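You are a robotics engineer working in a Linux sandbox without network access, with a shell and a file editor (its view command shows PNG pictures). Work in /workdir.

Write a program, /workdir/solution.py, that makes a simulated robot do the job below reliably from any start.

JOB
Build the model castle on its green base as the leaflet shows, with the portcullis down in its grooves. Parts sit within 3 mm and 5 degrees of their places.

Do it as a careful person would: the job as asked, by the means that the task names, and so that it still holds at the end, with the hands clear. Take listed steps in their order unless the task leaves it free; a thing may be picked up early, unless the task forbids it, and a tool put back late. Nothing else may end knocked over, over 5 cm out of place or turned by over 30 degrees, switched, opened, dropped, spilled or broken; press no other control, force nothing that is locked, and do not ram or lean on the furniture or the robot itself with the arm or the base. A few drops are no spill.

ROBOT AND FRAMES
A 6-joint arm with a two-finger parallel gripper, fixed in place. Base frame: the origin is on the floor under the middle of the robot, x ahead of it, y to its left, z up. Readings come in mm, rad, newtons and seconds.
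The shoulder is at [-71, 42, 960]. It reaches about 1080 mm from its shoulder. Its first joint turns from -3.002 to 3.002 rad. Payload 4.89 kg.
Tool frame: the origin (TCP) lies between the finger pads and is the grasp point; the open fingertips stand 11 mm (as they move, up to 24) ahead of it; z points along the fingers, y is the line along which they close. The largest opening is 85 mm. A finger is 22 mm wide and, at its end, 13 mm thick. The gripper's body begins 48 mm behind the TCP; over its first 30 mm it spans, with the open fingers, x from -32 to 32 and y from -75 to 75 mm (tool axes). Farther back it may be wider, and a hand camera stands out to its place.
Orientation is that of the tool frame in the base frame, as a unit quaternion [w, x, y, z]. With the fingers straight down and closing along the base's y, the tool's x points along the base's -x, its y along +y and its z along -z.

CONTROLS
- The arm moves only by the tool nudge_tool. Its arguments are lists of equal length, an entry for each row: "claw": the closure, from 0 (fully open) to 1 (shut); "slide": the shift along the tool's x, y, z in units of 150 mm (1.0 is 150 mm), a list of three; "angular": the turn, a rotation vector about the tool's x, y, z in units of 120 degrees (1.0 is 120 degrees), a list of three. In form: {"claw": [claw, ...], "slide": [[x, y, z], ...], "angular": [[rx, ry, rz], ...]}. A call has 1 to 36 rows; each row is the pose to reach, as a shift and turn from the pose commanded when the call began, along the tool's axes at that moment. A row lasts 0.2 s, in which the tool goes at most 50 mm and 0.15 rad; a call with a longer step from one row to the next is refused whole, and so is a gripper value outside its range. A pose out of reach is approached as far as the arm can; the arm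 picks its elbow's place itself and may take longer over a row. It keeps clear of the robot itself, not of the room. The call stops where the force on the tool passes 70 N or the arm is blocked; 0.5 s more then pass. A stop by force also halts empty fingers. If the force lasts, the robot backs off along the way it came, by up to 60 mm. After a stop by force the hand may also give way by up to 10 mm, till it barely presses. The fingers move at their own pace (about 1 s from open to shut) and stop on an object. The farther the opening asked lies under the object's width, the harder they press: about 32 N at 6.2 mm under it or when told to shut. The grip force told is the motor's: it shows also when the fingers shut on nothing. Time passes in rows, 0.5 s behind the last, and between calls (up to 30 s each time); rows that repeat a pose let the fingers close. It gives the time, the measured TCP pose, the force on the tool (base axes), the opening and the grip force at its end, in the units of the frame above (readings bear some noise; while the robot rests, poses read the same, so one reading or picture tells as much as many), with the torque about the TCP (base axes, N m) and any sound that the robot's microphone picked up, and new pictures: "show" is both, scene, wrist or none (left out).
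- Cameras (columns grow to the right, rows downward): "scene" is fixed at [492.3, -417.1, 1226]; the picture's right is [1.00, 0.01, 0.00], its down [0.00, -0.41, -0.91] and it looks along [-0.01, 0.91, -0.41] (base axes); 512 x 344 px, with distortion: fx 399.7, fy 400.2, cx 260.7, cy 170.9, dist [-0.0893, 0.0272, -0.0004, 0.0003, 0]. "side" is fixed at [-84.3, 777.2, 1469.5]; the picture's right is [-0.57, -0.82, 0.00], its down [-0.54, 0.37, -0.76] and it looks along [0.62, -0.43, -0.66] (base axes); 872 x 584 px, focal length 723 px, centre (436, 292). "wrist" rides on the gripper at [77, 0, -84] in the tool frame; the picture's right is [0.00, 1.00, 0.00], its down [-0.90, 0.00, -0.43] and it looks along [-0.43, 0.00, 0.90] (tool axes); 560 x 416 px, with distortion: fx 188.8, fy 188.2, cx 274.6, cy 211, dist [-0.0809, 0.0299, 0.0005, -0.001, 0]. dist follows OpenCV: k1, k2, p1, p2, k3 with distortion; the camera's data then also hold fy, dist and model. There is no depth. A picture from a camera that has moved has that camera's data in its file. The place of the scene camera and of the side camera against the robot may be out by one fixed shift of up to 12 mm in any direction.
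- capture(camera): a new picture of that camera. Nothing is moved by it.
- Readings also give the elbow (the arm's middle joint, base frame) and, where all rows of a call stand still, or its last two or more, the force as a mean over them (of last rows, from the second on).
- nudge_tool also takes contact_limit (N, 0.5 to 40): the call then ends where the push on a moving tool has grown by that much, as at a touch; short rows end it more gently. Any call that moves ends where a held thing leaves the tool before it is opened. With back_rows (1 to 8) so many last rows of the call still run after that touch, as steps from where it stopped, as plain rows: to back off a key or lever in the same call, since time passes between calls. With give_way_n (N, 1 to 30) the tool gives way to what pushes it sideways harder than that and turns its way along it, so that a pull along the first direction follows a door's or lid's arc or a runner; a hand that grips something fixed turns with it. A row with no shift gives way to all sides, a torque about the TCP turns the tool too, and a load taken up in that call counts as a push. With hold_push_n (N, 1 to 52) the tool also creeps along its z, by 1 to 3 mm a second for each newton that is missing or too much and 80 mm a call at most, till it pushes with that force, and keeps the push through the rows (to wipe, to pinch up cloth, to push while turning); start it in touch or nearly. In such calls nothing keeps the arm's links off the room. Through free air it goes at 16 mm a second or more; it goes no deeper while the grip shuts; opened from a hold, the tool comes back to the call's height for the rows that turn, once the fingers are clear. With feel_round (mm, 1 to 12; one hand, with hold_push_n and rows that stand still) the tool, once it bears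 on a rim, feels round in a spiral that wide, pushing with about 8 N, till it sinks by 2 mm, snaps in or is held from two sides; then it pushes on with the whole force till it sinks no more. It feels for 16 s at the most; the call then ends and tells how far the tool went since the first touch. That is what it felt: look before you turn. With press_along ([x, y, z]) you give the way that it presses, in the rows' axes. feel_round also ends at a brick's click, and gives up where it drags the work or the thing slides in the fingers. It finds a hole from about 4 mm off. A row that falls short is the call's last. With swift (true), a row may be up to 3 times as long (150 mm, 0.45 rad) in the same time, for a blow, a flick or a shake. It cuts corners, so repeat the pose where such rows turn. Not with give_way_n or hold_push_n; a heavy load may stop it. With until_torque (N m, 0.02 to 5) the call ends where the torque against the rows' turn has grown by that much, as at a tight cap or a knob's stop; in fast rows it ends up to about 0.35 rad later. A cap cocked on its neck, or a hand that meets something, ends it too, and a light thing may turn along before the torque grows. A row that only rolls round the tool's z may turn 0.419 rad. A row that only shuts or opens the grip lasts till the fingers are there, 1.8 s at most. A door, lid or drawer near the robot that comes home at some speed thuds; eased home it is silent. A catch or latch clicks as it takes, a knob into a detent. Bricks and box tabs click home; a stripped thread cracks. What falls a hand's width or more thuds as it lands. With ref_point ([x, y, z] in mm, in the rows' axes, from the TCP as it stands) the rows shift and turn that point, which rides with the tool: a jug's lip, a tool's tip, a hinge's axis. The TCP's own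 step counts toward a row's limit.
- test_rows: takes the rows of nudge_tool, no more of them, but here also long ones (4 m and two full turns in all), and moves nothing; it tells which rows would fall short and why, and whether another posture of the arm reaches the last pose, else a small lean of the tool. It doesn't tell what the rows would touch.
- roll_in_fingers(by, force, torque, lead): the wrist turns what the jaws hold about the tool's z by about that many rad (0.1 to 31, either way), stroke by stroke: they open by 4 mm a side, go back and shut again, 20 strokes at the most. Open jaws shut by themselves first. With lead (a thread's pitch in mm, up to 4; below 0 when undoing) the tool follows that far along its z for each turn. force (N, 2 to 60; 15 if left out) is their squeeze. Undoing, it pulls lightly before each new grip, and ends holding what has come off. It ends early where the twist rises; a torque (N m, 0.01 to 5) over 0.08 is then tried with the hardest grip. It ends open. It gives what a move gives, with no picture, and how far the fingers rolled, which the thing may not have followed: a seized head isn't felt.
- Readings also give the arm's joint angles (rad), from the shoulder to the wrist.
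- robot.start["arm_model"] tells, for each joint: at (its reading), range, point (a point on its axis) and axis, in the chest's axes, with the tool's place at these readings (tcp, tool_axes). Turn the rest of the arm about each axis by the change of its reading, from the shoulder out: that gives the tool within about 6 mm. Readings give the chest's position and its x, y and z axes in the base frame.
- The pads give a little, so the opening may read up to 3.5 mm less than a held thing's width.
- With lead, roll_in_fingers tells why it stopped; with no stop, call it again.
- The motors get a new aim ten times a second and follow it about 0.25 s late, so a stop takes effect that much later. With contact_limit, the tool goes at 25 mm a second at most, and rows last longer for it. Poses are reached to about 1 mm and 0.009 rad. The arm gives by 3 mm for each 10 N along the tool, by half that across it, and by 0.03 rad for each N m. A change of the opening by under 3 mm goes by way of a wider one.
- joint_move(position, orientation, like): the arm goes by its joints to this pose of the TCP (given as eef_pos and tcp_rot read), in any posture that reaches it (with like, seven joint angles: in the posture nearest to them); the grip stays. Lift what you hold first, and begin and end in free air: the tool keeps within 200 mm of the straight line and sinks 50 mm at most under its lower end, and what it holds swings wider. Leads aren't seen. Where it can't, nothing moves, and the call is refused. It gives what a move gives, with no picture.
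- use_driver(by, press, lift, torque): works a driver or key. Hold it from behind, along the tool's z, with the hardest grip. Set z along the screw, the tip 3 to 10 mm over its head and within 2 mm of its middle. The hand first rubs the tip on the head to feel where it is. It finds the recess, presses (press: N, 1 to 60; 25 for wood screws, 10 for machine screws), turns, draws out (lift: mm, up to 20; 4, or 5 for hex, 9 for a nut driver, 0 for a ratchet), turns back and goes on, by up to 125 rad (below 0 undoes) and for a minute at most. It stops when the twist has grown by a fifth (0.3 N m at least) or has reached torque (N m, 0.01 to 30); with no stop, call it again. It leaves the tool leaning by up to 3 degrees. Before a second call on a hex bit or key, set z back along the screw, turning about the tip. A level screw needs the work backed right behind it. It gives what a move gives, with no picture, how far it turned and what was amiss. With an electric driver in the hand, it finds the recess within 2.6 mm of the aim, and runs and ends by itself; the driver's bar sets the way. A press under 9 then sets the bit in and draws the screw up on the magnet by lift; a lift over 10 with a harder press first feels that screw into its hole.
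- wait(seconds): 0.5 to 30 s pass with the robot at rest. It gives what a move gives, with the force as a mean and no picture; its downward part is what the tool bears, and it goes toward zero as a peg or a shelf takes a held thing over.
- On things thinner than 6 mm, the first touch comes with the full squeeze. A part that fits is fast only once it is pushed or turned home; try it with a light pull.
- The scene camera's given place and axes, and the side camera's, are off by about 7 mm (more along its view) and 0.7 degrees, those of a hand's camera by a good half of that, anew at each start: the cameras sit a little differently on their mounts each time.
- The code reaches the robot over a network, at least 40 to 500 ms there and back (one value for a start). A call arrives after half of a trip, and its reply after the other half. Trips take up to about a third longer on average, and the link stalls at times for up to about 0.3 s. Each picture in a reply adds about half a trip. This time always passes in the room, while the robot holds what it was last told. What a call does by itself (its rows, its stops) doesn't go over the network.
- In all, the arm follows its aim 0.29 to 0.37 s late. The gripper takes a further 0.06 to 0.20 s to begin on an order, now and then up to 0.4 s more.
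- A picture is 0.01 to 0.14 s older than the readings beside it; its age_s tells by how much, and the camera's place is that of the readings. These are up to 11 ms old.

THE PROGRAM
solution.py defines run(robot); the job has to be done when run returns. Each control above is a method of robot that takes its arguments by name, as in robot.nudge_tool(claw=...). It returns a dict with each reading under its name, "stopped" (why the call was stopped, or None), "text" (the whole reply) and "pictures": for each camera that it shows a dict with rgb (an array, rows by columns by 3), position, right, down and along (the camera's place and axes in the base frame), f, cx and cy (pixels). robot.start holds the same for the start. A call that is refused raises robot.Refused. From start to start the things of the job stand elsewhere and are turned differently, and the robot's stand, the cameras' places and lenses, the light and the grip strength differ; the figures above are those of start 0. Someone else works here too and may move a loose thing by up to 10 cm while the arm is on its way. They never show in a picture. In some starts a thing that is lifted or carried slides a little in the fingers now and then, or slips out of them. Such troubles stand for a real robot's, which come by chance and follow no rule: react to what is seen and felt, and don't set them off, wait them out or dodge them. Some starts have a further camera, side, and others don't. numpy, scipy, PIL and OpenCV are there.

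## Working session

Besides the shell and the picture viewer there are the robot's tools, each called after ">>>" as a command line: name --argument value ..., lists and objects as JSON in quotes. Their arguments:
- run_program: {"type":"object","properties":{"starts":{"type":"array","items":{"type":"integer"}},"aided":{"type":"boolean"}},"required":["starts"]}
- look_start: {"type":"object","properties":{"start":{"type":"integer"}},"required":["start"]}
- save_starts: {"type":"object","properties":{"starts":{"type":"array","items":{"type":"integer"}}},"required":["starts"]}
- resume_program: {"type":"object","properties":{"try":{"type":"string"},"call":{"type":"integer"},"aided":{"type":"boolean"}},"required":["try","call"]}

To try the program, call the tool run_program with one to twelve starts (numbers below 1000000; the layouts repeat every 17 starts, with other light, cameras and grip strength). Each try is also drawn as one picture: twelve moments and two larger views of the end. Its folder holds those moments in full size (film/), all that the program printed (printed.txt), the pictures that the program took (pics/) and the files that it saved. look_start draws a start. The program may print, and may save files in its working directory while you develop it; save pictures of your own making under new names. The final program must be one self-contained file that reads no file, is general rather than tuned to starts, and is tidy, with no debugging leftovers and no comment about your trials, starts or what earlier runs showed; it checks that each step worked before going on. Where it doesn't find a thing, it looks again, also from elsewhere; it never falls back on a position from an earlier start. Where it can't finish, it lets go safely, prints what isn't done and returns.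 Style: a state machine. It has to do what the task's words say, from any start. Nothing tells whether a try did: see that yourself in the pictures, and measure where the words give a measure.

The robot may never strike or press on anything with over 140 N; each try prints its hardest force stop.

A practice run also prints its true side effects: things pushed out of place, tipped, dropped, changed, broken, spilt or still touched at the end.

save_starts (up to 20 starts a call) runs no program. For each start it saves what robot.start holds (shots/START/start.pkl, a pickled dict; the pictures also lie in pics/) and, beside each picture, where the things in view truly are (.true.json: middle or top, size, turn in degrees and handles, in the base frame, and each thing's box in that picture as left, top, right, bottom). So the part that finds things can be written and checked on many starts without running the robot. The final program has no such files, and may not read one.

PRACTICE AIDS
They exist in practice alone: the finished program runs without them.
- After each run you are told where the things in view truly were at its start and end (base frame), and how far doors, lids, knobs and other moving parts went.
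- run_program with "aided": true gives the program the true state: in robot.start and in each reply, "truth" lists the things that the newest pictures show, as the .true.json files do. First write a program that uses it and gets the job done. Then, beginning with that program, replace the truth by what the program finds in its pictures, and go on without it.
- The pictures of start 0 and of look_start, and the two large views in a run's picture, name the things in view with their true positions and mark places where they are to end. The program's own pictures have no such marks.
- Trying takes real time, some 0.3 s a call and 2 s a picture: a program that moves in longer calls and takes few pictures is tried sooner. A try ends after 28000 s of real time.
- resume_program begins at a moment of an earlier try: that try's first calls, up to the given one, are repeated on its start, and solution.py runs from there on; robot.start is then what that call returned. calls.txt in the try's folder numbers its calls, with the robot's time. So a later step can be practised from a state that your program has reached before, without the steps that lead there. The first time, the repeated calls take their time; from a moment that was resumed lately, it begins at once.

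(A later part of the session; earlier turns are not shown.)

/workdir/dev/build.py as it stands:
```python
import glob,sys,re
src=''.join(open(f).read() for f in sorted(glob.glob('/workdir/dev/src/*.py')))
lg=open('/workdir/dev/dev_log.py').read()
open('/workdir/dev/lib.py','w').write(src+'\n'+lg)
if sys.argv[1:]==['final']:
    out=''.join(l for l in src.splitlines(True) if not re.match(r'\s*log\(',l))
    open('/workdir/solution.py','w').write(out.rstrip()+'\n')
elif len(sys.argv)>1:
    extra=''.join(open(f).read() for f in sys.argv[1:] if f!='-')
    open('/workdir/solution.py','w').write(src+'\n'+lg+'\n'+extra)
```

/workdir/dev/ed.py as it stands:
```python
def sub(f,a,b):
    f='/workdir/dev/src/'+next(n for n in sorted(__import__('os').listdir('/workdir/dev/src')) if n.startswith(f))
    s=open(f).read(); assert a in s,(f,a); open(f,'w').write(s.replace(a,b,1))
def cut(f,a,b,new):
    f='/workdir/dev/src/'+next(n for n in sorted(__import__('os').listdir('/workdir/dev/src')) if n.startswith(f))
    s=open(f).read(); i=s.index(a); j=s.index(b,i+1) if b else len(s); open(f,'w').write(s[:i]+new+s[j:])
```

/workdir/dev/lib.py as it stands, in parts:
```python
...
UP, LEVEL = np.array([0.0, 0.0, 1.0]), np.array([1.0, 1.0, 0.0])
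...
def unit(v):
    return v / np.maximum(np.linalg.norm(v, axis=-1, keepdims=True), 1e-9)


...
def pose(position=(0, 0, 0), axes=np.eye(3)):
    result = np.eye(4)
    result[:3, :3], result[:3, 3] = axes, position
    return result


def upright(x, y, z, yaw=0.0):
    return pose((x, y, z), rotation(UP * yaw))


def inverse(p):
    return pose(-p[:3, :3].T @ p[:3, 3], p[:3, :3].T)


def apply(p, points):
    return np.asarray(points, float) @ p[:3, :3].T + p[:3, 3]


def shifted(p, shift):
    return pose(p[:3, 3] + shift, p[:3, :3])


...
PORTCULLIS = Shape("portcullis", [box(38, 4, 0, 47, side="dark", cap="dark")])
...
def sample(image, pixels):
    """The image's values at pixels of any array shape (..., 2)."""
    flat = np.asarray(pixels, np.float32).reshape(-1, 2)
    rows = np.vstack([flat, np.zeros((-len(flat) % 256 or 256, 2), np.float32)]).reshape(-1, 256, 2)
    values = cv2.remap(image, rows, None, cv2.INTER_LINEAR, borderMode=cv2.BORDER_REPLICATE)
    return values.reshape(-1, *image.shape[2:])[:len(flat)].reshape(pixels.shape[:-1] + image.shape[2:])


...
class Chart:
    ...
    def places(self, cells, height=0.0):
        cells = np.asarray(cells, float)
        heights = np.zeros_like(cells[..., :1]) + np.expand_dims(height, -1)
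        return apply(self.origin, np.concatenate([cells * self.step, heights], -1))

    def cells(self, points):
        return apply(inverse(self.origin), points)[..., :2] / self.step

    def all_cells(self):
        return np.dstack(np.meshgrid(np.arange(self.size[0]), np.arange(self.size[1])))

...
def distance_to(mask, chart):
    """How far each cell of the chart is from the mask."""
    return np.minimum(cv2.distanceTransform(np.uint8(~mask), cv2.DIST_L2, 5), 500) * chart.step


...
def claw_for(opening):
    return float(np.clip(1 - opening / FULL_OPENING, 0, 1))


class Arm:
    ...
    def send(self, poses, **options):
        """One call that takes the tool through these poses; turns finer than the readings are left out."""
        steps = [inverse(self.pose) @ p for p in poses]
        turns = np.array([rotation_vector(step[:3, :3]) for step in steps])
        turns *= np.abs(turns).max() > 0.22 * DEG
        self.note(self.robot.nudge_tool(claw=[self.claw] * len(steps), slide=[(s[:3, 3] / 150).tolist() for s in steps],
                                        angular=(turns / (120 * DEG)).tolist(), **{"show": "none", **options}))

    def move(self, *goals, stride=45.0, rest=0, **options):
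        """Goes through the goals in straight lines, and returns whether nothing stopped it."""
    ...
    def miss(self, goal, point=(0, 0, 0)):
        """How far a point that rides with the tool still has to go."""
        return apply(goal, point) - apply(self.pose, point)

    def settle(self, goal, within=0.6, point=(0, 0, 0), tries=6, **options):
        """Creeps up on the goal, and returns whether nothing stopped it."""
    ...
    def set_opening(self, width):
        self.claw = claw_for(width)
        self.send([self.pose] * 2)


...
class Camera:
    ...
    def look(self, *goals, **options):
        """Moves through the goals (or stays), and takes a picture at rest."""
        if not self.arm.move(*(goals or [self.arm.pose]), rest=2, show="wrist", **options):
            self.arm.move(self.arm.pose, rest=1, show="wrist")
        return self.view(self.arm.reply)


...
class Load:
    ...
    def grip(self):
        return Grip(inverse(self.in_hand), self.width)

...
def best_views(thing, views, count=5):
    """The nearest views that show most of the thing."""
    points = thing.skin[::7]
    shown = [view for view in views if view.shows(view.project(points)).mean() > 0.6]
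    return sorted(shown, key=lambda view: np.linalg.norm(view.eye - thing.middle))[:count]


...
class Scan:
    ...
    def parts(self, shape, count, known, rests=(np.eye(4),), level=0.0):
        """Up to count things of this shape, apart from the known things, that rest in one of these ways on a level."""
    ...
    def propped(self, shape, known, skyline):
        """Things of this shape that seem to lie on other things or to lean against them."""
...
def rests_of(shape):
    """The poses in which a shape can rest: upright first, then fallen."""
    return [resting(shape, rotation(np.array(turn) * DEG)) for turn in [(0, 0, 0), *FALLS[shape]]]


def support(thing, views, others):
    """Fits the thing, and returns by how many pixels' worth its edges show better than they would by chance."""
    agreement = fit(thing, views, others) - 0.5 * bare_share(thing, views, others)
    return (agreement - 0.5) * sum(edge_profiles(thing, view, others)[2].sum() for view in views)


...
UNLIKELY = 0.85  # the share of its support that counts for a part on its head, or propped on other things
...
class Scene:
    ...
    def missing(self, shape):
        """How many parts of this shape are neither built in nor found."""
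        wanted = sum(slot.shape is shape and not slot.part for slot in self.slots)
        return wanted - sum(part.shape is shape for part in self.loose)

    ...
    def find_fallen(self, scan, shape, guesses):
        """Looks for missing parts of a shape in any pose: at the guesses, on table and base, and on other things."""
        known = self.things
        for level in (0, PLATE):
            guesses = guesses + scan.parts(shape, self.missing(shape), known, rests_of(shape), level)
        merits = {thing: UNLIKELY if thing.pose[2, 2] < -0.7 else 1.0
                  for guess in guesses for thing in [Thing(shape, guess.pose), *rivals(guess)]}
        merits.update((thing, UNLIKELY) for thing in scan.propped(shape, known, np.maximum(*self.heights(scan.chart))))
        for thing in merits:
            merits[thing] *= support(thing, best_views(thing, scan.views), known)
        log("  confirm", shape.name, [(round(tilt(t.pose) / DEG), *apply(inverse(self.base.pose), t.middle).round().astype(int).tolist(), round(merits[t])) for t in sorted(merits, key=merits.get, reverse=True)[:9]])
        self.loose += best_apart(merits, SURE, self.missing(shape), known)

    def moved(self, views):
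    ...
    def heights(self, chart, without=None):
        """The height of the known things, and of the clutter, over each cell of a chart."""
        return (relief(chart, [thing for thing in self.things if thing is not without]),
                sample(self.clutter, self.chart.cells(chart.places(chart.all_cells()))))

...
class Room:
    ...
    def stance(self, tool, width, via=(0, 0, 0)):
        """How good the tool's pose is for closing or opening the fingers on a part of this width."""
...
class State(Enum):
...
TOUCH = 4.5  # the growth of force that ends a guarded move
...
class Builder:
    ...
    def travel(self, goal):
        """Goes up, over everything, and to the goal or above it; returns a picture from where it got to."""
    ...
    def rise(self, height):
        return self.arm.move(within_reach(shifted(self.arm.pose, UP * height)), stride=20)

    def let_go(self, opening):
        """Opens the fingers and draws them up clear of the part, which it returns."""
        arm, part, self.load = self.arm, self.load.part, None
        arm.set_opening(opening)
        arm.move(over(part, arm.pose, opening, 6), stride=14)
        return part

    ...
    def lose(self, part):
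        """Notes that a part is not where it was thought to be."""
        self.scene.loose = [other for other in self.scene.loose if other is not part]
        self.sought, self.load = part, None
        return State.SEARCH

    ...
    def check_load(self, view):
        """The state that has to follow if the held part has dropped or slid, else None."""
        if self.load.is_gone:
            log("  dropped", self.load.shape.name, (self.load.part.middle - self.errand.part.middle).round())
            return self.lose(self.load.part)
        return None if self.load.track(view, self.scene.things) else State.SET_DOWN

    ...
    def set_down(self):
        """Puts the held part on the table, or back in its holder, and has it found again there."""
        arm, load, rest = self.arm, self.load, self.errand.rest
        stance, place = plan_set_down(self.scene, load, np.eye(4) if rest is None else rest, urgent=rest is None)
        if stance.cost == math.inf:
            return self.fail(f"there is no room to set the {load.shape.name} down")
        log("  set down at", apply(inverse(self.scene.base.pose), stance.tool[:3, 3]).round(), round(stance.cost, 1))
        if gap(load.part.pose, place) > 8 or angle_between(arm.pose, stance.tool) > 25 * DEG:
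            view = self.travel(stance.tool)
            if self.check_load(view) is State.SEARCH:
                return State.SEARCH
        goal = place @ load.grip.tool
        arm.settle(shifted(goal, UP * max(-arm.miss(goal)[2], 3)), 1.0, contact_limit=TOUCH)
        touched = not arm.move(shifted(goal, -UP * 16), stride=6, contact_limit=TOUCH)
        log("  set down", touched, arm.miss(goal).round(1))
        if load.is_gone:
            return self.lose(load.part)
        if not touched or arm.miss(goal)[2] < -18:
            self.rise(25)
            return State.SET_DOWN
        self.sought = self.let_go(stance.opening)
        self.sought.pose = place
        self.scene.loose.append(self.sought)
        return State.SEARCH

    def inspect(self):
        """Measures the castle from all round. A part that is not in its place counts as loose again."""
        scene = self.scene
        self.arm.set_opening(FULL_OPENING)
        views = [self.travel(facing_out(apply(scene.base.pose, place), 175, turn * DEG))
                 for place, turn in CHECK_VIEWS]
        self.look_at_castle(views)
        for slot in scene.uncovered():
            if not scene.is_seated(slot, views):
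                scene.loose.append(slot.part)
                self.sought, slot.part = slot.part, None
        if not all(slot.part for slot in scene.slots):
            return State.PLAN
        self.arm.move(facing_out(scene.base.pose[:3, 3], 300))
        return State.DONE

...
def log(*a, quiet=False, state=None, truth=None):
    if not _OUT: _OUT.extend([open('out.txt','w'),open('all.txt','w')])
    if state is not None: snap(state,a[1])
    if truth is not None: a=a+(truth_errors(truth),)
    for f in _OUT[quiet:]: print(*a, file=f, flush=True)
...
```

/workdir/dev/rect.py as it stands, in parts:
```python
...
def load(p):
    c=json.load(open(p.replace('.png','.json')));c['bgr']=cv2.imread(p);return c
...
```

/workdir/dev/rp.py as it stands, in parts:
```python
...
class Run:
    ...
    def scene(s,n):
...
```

```bash
cd /workdir/dev; cat > stress5.py <<'E'
import random
_B=Builder
class Builder(_B):
    """practice only: lets the portcullis fall again and again"""
    drops=0
    def survey(self):
        nxt=_B.survey(self); sc=self.scene; s=sc.slots[10]; s.on=(); sc.slots=[s]+[x for x in sc.slots if x is not s]
        self.rng=random.Random(int(abs(self.base.pose[0,3])*1000)); return nxt
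    def carry(self):
        arm=self.arm; log('  STRESS holding',self.drops,self.load.width); self.drops+=1; self.visits.clear()
        if self.drops>3: self.set_down(); return State.DONE
        sc=self.scene; room=distance_to((np.maximum(*sc.heights(sc.chart))>1)|(sc.table_top==0),sc.chart); P=sc.chart.places(sc.chart.all_cells())
        ok=np.argwhere((room>22)&(np.linalg.norm((P-sc.holder.middle)*LEVEL,axis=2)<130)); y,x=ok[self.rng.randrange(len(ok))]
        self.travel(shifted(arm.pose,(P[y,x]-arm.pose[:3,3])*LEVEL))
        p=self.load.part; log('  STRESS drop',p.shape.name,'from',apply(inverse(self.base.pose),p.pose[:3,3]).round())
        arm.claw=claw_for(arm.opening+8); step=4*unit(np.array([self.rng.gauss(0,1),self.rng.gauss(0,1),0]))
        arm.send([shifted(arm.pose,step*i) for i in (1,2,3)]); arm.set_opening(0)
        return self.check_load(self.camera.look()) or State.SET_DOWN
    def search(self):
        nxt=_B.search(self)
        for p in self.scene.loose:
            if p.shape is PORTCULLIS: log('  STRESS lying',p.shape.name,p.pose[2,:3].round(1),apply(inverse(self.base.pose),p.middle).round())
        return nxt
E
python3 - <<'E'
from ed import *
cut('70','''        goal = place @ load.grip.tool
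        arm.settle(shifted(goal, UP * max''','''    def inspect(self):''','''        slack = 7.5 if load.shape is PORTCULLIS else 18  # how high over its place it may come to rest
        for aside in (0, 1.3, -1.3, 2.6, -2.6):
            goal = place @ upright(0, aside, 0) @ load.grip.tool
            arm.settle(shifted(goal, UP * max(-arm.miss(goal)[2], 3)), 0.8, load.foot, contact_limit=TOUCH)
            touched = not arm.move(shifted(goal, -UP * 16), stride=6, contact_limit=TOUCH)
            log("  set down", touched, arm.miss(goal).round(1))
            if load.is_gone:
                return self.lose(load.part)
            if touched and arm.miss(goal)[2] > -slack:
                self.sought = self.let_go(stance.opening)
                self.sought.pose = place
                self.scene.loose.append(self.sought)
                return State.SEARCH
            self.rise(max(6, arm.miss(goal)[2] + 14))
        return State.SET_DOWN

''')
sub('60','''        merits.update((thing, UNLIKELY) for thing in scan.propped(shape, known, np.maximum(*self.heights(scan.chart))))
        for thing in merits:
            merits[thing] *= support(thing, best_views(thing, scan.views), known)
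''','''        merits.update((thing, UNLIKELY) for thing in scan.propped(shape, known, np.maximum(*self.heights(scan.chart))))
        astray = distance_to(self.table_top > 0, self.chart)
        for thing in merits:
            merits[thing] *= np.interp(sample(astray, self.chart.cells(thing.middle)), (30, 70), (1, 0.5))
            merits[thing] *= support(thing, best_views(thing, scan.views), known)
''')
sub('60','scan.parts(shape, self.missing(shape), known, rests_of(shape), level)','scan.parts(shape, self.missing(shape) + 1, known, rests_of(shape), level)')
E
python3 build.py stress5.py; cat /tmp/t82.txt | cut -c1-230
```

```text
20
024_start119 129 3 [('battlement', [(27, 0.57, [9, -31, 41])]), ('long wall', []), ('cone roof', [(21, 0.61, [2, -31, 38])]), ('keep roof', [(48, 0.64, [14, -35, 43])])]
024_start123 457 11 [('keep', []), ('tall drum', []), ('long wall', []), ('short drum', [])]
024_start115 271 8 [('portcullis', [(31, 0.7, [31, -46, 42])]), ('cone roof', []), ('gate pier', [(72, 0.73, [46, -33, 51])]), ('long wall', [])]
024_start120 75 0 [('gate pier', [(22, 0.66, [-133, -66, 39])]), ('lintel', []), ('cone roof', []), ('battlement', [])]
024_start119 75 1 [('gate pier', [(41, 0.62, [13, -26, 49])]), ('tall drum', [(46, 0.69, [47, -17, 46])]), ('battlement', [(38, 0.65, [29, -8, 57])]), ('cone roof', [])]
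```

>>> run_program --starts '[230,231,232,233]' --aided true

```text
start 230: the program ran to its end; ended at 520 s after 158 calls; force stops 0; side effects: none; picture: runs/027_start230/film.png
truly, at the start (base frame, mm): castle base middle [432.0, 396.0, 752.0], turned -42.0 degrees; tall tower drum middle [324.0, 749.0, 768.0], turned 136.0 degrees; tall tower drum middle [493.0, 687.0, 768.0], turned -12.0 degrees; tall tower drum middle [728.0, 416.0, 768.0], turned -45.0 degrees; tall tower drum middle [783.0, 358.0, 768.0], turned 106.0 degrees; short tower drum middle [361.0, 677.0, 757.0], turned 146.0 degrees; red cone roof middle [465.0, 601.0, 761.0], turned 120.0 degrees; round battlement middle [235.0, 467.0, 749.0], turned 13.0 degrees; short castle wall middle [302.0, 609.0, 761.0], turned 51.0 degrees; gate pier middle [345.0, 563.0, 767.0], turned -37.0 degrees; short tower drum middle [608.0, 270.0, 757.0], turned 95.0 degrees; red cone roof middle [689.0, 341.0, 761.0], turned 20.0 degrees; round battlement middle [575.0, 149.0, 749.0], turned 39.0 degrees; short castle wall middle [524.0, 226.0, 761.0], turned -29.0 degrees; gate pier middle [465.0, 203.0, 767.0], turned -54.0 degrees; long castle wall middle [617.0, 574.0, 761.0], turned -41.0 degrees
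truly, at the end (base frame, mm): castle base middle [432.0, 396.0, 752.0], turned -42.0 degrees; tall tower drum middle [324.0, 749.0, 768.0], turned 136.0 degrees; tall tower drum middle [493.0, 687.0, 768.0], turned -12.0 degrees; tall tower drum middle [728.0, 416.0, 768.0], turned -45.0 degrees; tall tower drum middle [783.0, 358.0, 768.0], turned 106.0 degrees; short tower drum middle [361.0, 677.0, 757.0], turned 146.0 degrees; red cone roof middle [465.0, 601.0, 761.0], turned 120.0 degrees; round battlement middle [235.0, 467.0, 749.0], turned 13.0 degrees; short castle wall middle [302.0, 609.0, 761.0], turned 51.0 degrees; gate pier middle [345.0, 563.0, 767.0], turned -37.0 degrees; short tower drum middle [608.0, 270.0, 757.0], turned 95.0 degrees; red cone roof middle [689.0, 341.0, 761.0], turned 20.0 degrees; round battlement middle [575.0, 149.0, 749.0], turned 39.0 degrees; short castle wall middle [524.0, 226.0, 761.0], turned -29.0 degrees; gate pier middle [465.0, 203.0, 767.0], turned -54.0 degrees; long castle wall middle [617.0, 574.0, 761.0], turned -41.0 degrees
The castle is built.

start 231: the program ran to its end; ended at 647 s after 213 calls; force stops 0; side effects: none; picture: runs/027_start231/film.png
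truly, at the start (base frame, mm): castle base middle [555.0, 357.0, 752.0], turned -45.0 degrees; tall tower drum middle [643.0, 503.0, 768.0], turned 106.0 degrees; tall tower drum middle [547.0, 593.0, 768.0], turned -67.0 degrees; tall tower drum middle [837.0, 352.0, 768.0], turned -125.0 degrees; tall tower drum middle [799.0, 442.0, 768.0], turned 67.0 degrees; short tower drum middle [477.0, 656.0, 757.0], turned -169.0 degrees; red cone roof middle [411.0, 599.0, 761.0], turned -154.0 degrees; round battlement middle [339.0, 466.0, 749.0], turned 121.0 degrees; short castle wall middle [447.0, 735.0, 761.0], turned 176.0 degrees; gate pier middle [389.0, 420.0, 767.0], turned -48.0 degrees; short tower drum middle [856.0, 263.0, 757.0], turned 16.0 degrees; red cone roof middle [724.0, 303.0, 761.0], turned -132.0 degrees; round battlement middle [632.0, 132.0, 749.0], turned 11.0 degrees; short castle wall middle [697.0, 188.0, 761.0], turned -171.0 degrees; gate pier middle [781.0, 230.0, 767.0], turned -57.0 degrees; long castle wall middle [708.0, 530.0, 761.0], turned 122.0 degrees
truly, at the end (base frame, mm): castle base middle [555.0, 357.0, 752.0], turned -45.0 degrees; tall tower drum middle [643.0, 503.0, 768.0], turned 106.0 degrees; tall tower drum middle [547.0, 593.0, 768.0], turned -67.0 degrees; tall tower drum middle [837.0, 352.0, 768.0], turned -125.0 degrees; tall tower drum middle [799.0, 442.0, 768.0], turned 67.0 degrees; short tower drum middle [477.0, 656.0, 757.0], turned -169.0 degrees; red cone roof middle [411.0, 599.0, 761.0], turned -154.0 degrees; round battlement middle [339.0, 466.0, 749.0], turned 121.0 degrees; short castle wall middle [447.0, 735.0, 761.0], turned 176.0 degrees; gate pier middle [389.0, 420.0, 767.0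], turned -48.0 degrees; short tower drum middle [856.0, 263.0, 757.0], turned 16.0 degrees; red cone roof middle [724.0, 303.0, 761.0], turned -132.0 degrees; round battlement middle [632.0, 132.0, 749.0], turned 11.0 degrees; short castle wall middle [697.0, 188.0, 761.0], turned -171.0 degrees; gate pier middle [781.0, 230.0, 767.0], turned -57.0 degrees; long castle wall middle [708.0, 530.0, 761.0], turned 122.0 degrees
The castle is built.

start 232: the program ran to its end; ended at 825 s after 250 calls; force stops 0; side effects: none; picture: runs/027_start232/film.png
truly, at the start (base frame, mm): castle base middle [484.0, 286.0, 752.0], turned -45.0 degrees; tall tower drum middle [373.0, 633.0, 768.0], turned -155.0 degrees; tall tower drum middle [500.0, 599.0, 768.0], turned 4.0 degrees; tall tower drum middle [888.0, 290.0, 768.0], turned -58.0 degrees; tall tower drum middle [796.0, 257.0, 768.0], turned -64.0 degrees; short tower drum middle [315.0, 354.0, 757.0], turned -125.0 degrees; red cone roof middle [553.0, 546.0, 761.0], turned -89.0 degrees; round battlement middle [250.0, 402.0, 749.0], turned 52.0 degrees; short castle wall middle [308.0, 506.0, 761.0], turned 60.0 degrees; gate pier middle [618.0, 432.0, 767.0], turned 32.0 degrees; short tower drum middle [766.0, 174.0, 757.0], turned -25.0 degrees; red cone roof middle [704.0, 242.0, 761.0], turned -24.0 degrees; round battlement middle [604.0, 45.0, 749.0], turned -36.0 degrees; short castle wall middle [673.0, 137.0, 761.0], turned 0.0 degrees; gate pier middle [574.0, 385.0, 767.0], turned 101.0 degrees; long castle wall middle [731.0, 405.0, 761.0], turned 130.0 degrees
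truly, at the end (base frame, mm): castle base middle [484.0, 286.0, 752.0], turned -45.0 degrees; tall tower drum middle [373.0, 633.0, 768.0], turned -155.0 degrees; tall tower drum middle [500.0, 599.0, 768.0], turned 4.0 degrees; tall tower drum middle [888.0, 290.0, 768.0], turned -58.0 degrees; tall tower drum middle [796.0, 257.0, 768.0], turned -64.0 degrees; short tower drum middle [315.0, 354.0, 757.0], turned -125.0 degrees; red cone roof middle [573.0, 501.0, 761.0], turned -91.0 degrees; round battlement middle [250.0, 402.0, 749.0], turned 52.0 degrees; short castle wall middle [308.0, 506.0, 761.0], turned 60.0 degrees; gate pier middle [618.0, 432.0, 767.0], turned 32.0 degrees; short tower drum middle [766.0, 174.0, 757.0], turned -25.0 degrees; red cone roof middle [704.0, 242.0, 761.0], turned -24.0 degrees; round battlement middle [604.0, 45.0, 749.0], turned -36.0 degrees; short castle wall middle [673.0, 137.0, 761.0], turned 0.0 degrees; gate pier middle [574.0, 385.0, 767.0], turned 101.0 degrees; long castle wall middle [731.0, 405.0, 761.0], turned 130.0 degrees
The castle is built.

start 233: the program ran to its end; ended at 363 s after 117 calls; force stops 0; side effects: none; picture: runs/027_start233/film.png
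truly, at the start (base frame, mm): castle base middle [512.0, 471.0, 752.0], turned -45.0 degrees; tall tower drum middle [453.0, 854.0, 768.0], turned 142.0 degrees; tall tower drum middle [417.0, 793.0, 768.0], turned 118.0 degrees; tall tower drum middle [715.0, 410.0, 768.0], turned -50.0 degrees; tall tower drum middle [853.0, 461.0, 768.0], turned 5.0 degrees; short tower drum middle [500.0, 715.0, 757.0], turned -173.0 degrees; red cone roof middle [558.0, 632.0, 761.0], turned 88.0 degrees; round battlement middle [448.0, 661.0, 749.0], turned 47.0 degrees; short castle wall middle [315.0, 639.0, 761.0], turned 77.0 degrees; gate pier middle [524.0, 829.0, 767.0], turned -121.0 degrees; short tower drum middle [770.0, 321.0, 757.0], turned -58.0 degrees; red cone roof middle [782.0, 542.0, 761.0], turned 134.0 degrees; round battlement middle [692.0, 267.0, 749.0], turned 114.0 degrees; short castle wall middle [615.0, 320.0, 761.0], turned -38.0 degrees; gate pier middle [569.0, 275.0, 767.0], turned -12.0 degrees; long castle wall middle [608.0, 713.0, 761.0], turned 118.0 degrees
truly, at the end (base frame, mm): castle base middle [512.0, 471.0, 752.0], turned -45.0 degrees; tall tower drum middle [453.0, 854.0, 768.0], turned 142.0 degrees; tall tower drum middle [417.0, 793.0, 768.0], turned 118.0 degrees; tall tower drum middle [715.0, 410.0, 768.0], turned -50.0 degrees; tall tower drum middle [853.0, 461.0, 768.0], turned 5.0 degrees; short tower drum middle [500.0, 715.0, 757.0], turned -173.0 degrees; red cone roof middle [558.0, 632.0, 761.0], turned 88.0 degrees; round battlement middle [429.0, 714.0, 749.0], turned 47.0 degrees; short castle wall middle [315.0, 639.0, 761.0], turned 77.0 degrees; gate pier middle [524.0, 829.0, 767.0], turned -121.0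 degrees; short tower drum middle [770.0, 321.0, 757.0], turned -58.0 degrees; red cone roof middle [782.0, 542.0, 761.0], turned 134.0 degrees; round battlement middle [692.0, 267.0, 749.0], turned 114.0 degrees; short castle wall middle [615.0, 320.0, 761.0], turned -38.0 degrees; gate pier middle [569.0, 275.0, 767.0], turned -12.0 degrees; long castle wall middle [608.0, 713.0, 761.0], turned 118.0 degrees
The castle is built.
```

```bash
cd /workdir/runs; for s in 230 231 232 233; do echo "== $s"; grep "STRESS\|errand\|closed\|set down\|no grasp\|SLID\|confirm\|NOTE\|Trace\|search \[(" 027_start$s/out.txt | grep -v "STRESS lying\|^  confirm.*xxx" | sed 's/^  //; s/confirm portcullis/cf/; s/STRESS //' | cut -c1-75 | tr '\n' '|' | sed 's/|holding/\nholding/g; s/  */ /g'; echo; done; cat /tmp/t82.txt | cut -c1-230 | tail -11
```

```text
== 230
errand [-169. 2. 3.] cost 7.8 open 26 lean 0 |closed 4.4 4 [-0.5 0.1 0.1] [1. 0.5 0.1]
holding 0 4.4|drop portcullis from [-155. 127. 57.]|cf [(90, -173, 116, 2, 386), (90, -173, 116, 2, 386), (90, -173, 116, 2, 38|errand [-169. 140. 2.] cost 45.6 open 60 lean 0 NOTE detour|closed 38.9 38.0 [ 0.6 -0. -0.3] [-0.1 0.8 -0.2]|set down at [171. 82. 25.] 9.7|set down True [ 0.7 -0.3 -0.2]|cf [(90, 172, 82, 2, 356), (90, 172, 82, 2, 356), (90, 172, 82, 2, 356), (9|errand [195. 77. 2.] cost 26.5 open 60 lean 45 NOTE detour|closed 38.3 38.0 [-0.2 0.1 0.1] [0.5 0.2 0.4]|set down at [-178. -18. 47.] 2.7|set down True [ 0.1 -0. -1.4]|errand [-169. 2. 3.] cost 7.8 open 26 lean 0 |closed 4.4 4 [ 0. 0.3 -0.1] [-0.2 0.5 0.7]
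holding 1 4.4|drop portcullis from [-145. -66. 41.]|cf [(0, -144, -66, 24, 196), (0, -144, -66, 24, 196), (0, -144, -66, 24, 19|errand [-144. -66. 0.] cost 7.4 open 26 lean 0 |closed 4.3 4 [-0.4 0.4 -0.7] [0.2 0.4 0.5]
holding 2 4.3|drop portcullis from [-122. 120. 46.]|cf [(0, -121, 119, 24, 188), (0, -121, 119, 24, 188), (0, -121, 119, 24, 18|errand [-121. 119. 0.] cost 8.8 open 26 lean 8 |closed 4.3 4 [-0.4 0.2 0.1] [ 0.5 -0.4 0.9]
holding 3 4.3|set down at [-167. 1. 51.] 2.8|set down True [ 0.9 0.6 -1. ]|
== 231
errand [-222. -10. 3.] cost 8.5 open 26 lean 0 |closed 4.4 4 [-0. 0.2 0.5] [ 0.1 -0.5 0.3]
holding 0 4.4|drop portcullis from [-169. -41. 57.]|cf [(0, -169, -42, 24, 213), (0, -169, -42, 24, 213), (0, -169, -42, 24, 21|errand [-169. -42. 0.] cost 17.7 open 8 lean 0 |closed 4.6 4 [-0.1 0.6 -0.4] [0.6 0.7 0.3]
holding 1 4.6|drop portcullis from [-278. 25. 23.]|cf [(0, -278, 25, 24, 247), (0, -278, 25, 24, 247), (0, -278, 25, 24, 247),|errand [-278. 25. 0.] cost 10.2 open 19 lean 0 |closed 4.3 4 [ 0.5 -0. -0. ] [ 0.1 0.1 -0.4]
holding 2 4.3|drop portcullis from [-155. 15. 36.]|cf [(90, -147, 16, 2, 359), (90, -147, 16, 2, 359), (90, -147, 16, 2, 359),|errand [-136. -4. 2.] cost inf open 0 lean 180 |cf [(90, -147, 16, 2, 337), (90, -147, 16, 2, 337), (90, -147, 16, 2, 337),|errand [-159. 37. 2.] cost inf open 0 lean 180 |NOTE clearing lintel|closed 23.8 24 [0. 0.8 0.2] [ 0.8 -0.5 1.2]|set down at [-194. 85. 27.] 5.8|set down True [ 0.8 -0.5 -0.1]|confirm lintel [(0, -195, 86, 13, 474), (0, -195, 86, 13, 474), (0, -195, 8|errand [-159. 37. 2.] cost 56.3 open 56 lean 0 NOTE detour|closed 46.5 47.0 [ 0.3 0.1 -0. ] [0.3 0.1 0.2]|set down at [166. 8. 24.] 12.1|set down True [-0.6 0.1 -0.3]|cf [(90, 167, 8, 2, 353), (90, 167, 8, 2, 353), (90, 167, 8, 2, 353), (90, |errand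 [189. 14. 2.] cost 27.1 open 60 lean 45 NOTE detour|closed 38.7 38.0 [-0.1 -0.4 0.2] [ 1.1 0. -0.3]|set down at [-222. -31. 48.] 4.0|SLID 0.88 [-1.7 0.2 2.5] [-0.1 -0.5 -0.1] 38.7 like 0.32 0.32|set down True [ -0.5 0. -10. ]|set down True [ 1.3 -0.2 -10.2]|set down True [ 0.3 0.3 -0.1]|errand [-223. -11. 3.] cost 8.5 open 26 lean 0 |closed 4.3 4 [-0.5 0.5 -0.6] [-0.2 -0.6 0.7]
holding 3 4.3|set down at [-222. -10. 52.] 2.8|set down True [-1.5 1. 0.4]|
== 232
errand [-213. 8. 3.] cost 8.3 open 26 lean 0 |closed 4.6 4 [-0.1 0.5 0.6] [-0.2 -0.3 -0.4]
holding 0 4.6|drop portcullis from [-230. 99. 26.]|cf [(90, -210, 135, 2, 373), (90, -210, 135, 2, 373), (90, -210, 135, 2, 37|errand [-217. 113. 2.] cost 44.8 open 60 lean 0 NOTE detour|closed 38.4 38.0 [ 0. 0. -0.8] [ 0.1 -0.2 -0.1]|set down at [-196. 90. 25.] 7.6|set down True [-0. 0.4 0. ]|cf [(90, -196, 90, 2, 409), (90, -196, 90, 2, 409), (90, -196, 90, 2, 409),|errand [-179. 106. 2.] cost 44.4 open 60 lean 0 NOTE detour|closed 38.5 38.0 [ 0.4 -0.3 0. ] [-0.4 0.2 0. ]|set down at [-204. 96. 25.] 8.1|set down True [ 1.5 0.7 -0.1]|cf [(90, -204, 95, 2, 409), (90, -204, 95, 2, 409), (90, -204, 95, 2, 409),|errand [-188. 77. 2.] cost 27.6 open 60 lean 38 NOTE detour|closed 38.4 38.0 [-0.6 -0.2 0. ] [-0.3 0.6 0.4]|set down at [-181. 149. 40.] 5.5|set down True [-1.3 -0. -0.3]|cf [(0, -185, 172, 24, 240), (0, -185, 172, 24, 240), (0, -185, 172, 24, 24|errand [-185. 172. 0.] cost 9.3 open 26 lean 0 |closed 4.3 4 [-0.3 -0.6 0.1] [-0.4 0.1 -0.2]
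holding 1 4.3|drop portcullis from [-149. 35. 22.]|confirm cone roof [(0, -89, 214, 22, 228), (0, -89, 214, 22, 228), (0, -89,|cf [(90, -143, 14, 2, 346), (90, -143, 14, 2, 346), (90, -143, 14, 2, 346),|errand [-148. 37. 2.] cost 44.1 open 69 lean 0 NOTE detour|closed 46.7 47.0 [ 0.1 0.1 -0.7] [-0.2 0. 0.9]|set down at [-204. 97. 24.] 8.0|set down True [-1.6 0.3 -0.3]|cf [(90, -203, 97, 2, 397), (90, -203, 97, 2, 397), (90, -203, 97, 2, 397),|errand [-224. 86. 2.] cost 26.7 open 60 lean 45 NOTE detour|closed 38.4 38.0 [-0.4 -0. -0. ] [ 0.6 -0.6 0.8]|set down at [-202. 26. 49.] 5.3|SLID 0.86 [-0.9 -0.1 2.3] [ 0.1 -0.5 -0.4] 33.8 like 0.23 0.42|set down True [ 0.2 -0.3 -10.3]|set down True [ 0.8 -0.2 -10.5]|set down True [ 1. 0.8 -0.3]|errand [-214. 8. 3.] cost 8.3 open 26 lean 0 |closed 4.4 4 [-0.2 -0.2 0.1] [-0.3 0.4 -0.7]
holding 2 4.4|drop portcullis from [-234. 88. 27.]|cf [(0, -234, 88, 24, 224), (0, -234, 88, 24, 224), (0, -234, 88, 24, 224),|errand [-234. 88. 0.] cost 8.9 open 26 lean 0 |closed 4.2 4 [-0.2 -0.6 0.4] [ 0.6 0. -0.2]
holding 3 4.2|set down at [-214. 8. 51.] 2.7|set down True [ 0.7 0.1 -0.8]|
== 233
errand [-184. -41. 3.] cost 7.9 open 26 lean 0 |closed 4.5 4 [-0. -0.6 -0.8] [0.1 0. 0.2]
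holding 0 4.5|drop portcullis from [-235. 64. 26.]|cf [(0, -234, 64, 24, 237), (0, -234, 64, 24, 237), (0, -234, 64, 24, 237),|errand [-234. 64. 0.] cost 8.9 open 26 lean 0 |closed 4.4 4 [0.3 0.3 0.7] [-0.8 -0.1 0.4]
holding 1 4.4|drop portcullis from [-200. 49. 25.]|cf [(0, -200, 49, 24, 235), (0, -200, 49, 24, 235), (0, -200, 49, 24, 235),|confirm battlement [(0, -230, 114, 10, 272), (0, -230, 114, 10, 272), (0, -|errand [-200. 49. 0.] cost 8.5 open 26 lean 0 |closed 4.5 4 [-0.1 -0. -0.9] [-0.5 -0.3 0. ]
holding 2 4.5|drop portcullis from [-214. 1. 26.]|cf [(0, -214, -2, 24, 232), (0, -214, -2, 24, 232), (0, -214, -2, 24, 232),|errand [-214. -2. 0.] cost 8.4 open 26 lean 0 |closed 4.4 4 [ 0. -0. 0.4] [ 0. -0.3 -0.3]
holding 3 4.4|set down at [-184. -41. 51.] 2.8|set down True [-0.7 0.3 -0.8]|
024_start120 54 0 [('lintel', [(35, 0.62, [-133, -53, 60])]), ('tall drum', []), ('keep roof', []), ('long wall', [])]
024_start121 273 9 [('lintel', []), ('tall drum', []), ('portcullis', [(54, 0.59, [180, 74, 15])]), ('gate pier', [])]
024_start123 192 5 [('gate pier', []), ('tall drum', []), ('keep roof', [(42, 0.63, [-88, 137, 167])]), ('keep', [])]
024_start123 169 5 [('cone roof', []), ('battlement', [(-24, 0.6, [-67, 16, 27])]), ('lintel', [(6, 0.58, [105, 91, 28])]), ('short drum', [(34, 0.72, [37, 115, 35])])]
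024_start120 338 9 [('turret', []), ('gate pier', []), ('keep', []), ('short drum', [])]
024_start119 197 4 [('short wall', []), ('portcullis', []), ('lintel', []), ('battlement', [])]
024_start123 212 5 [('lintel', []), ('gate pier', []), ('tall drum', []), ('keep', [])]
024_start113 524 18 [('keep', []), ('long wall', []), ('keep roof', []), ('lintel', [])]
024_start123 408 11 [('battlement', []), ('long wall', []), ('cone roof', []), ('keep roof', [])]
024_start113 97 2 [('tall drum', []), ('battlement', []), ('gate pier', [(50, 0.65, [-8, -27, 50])]), ('turret', [])]
024_start120 255 7 [('portcullis', [(15, 0.7, [-563, 31, 25])]), ('lintel', []), ('short wall', []), ('short drum', [])]
```

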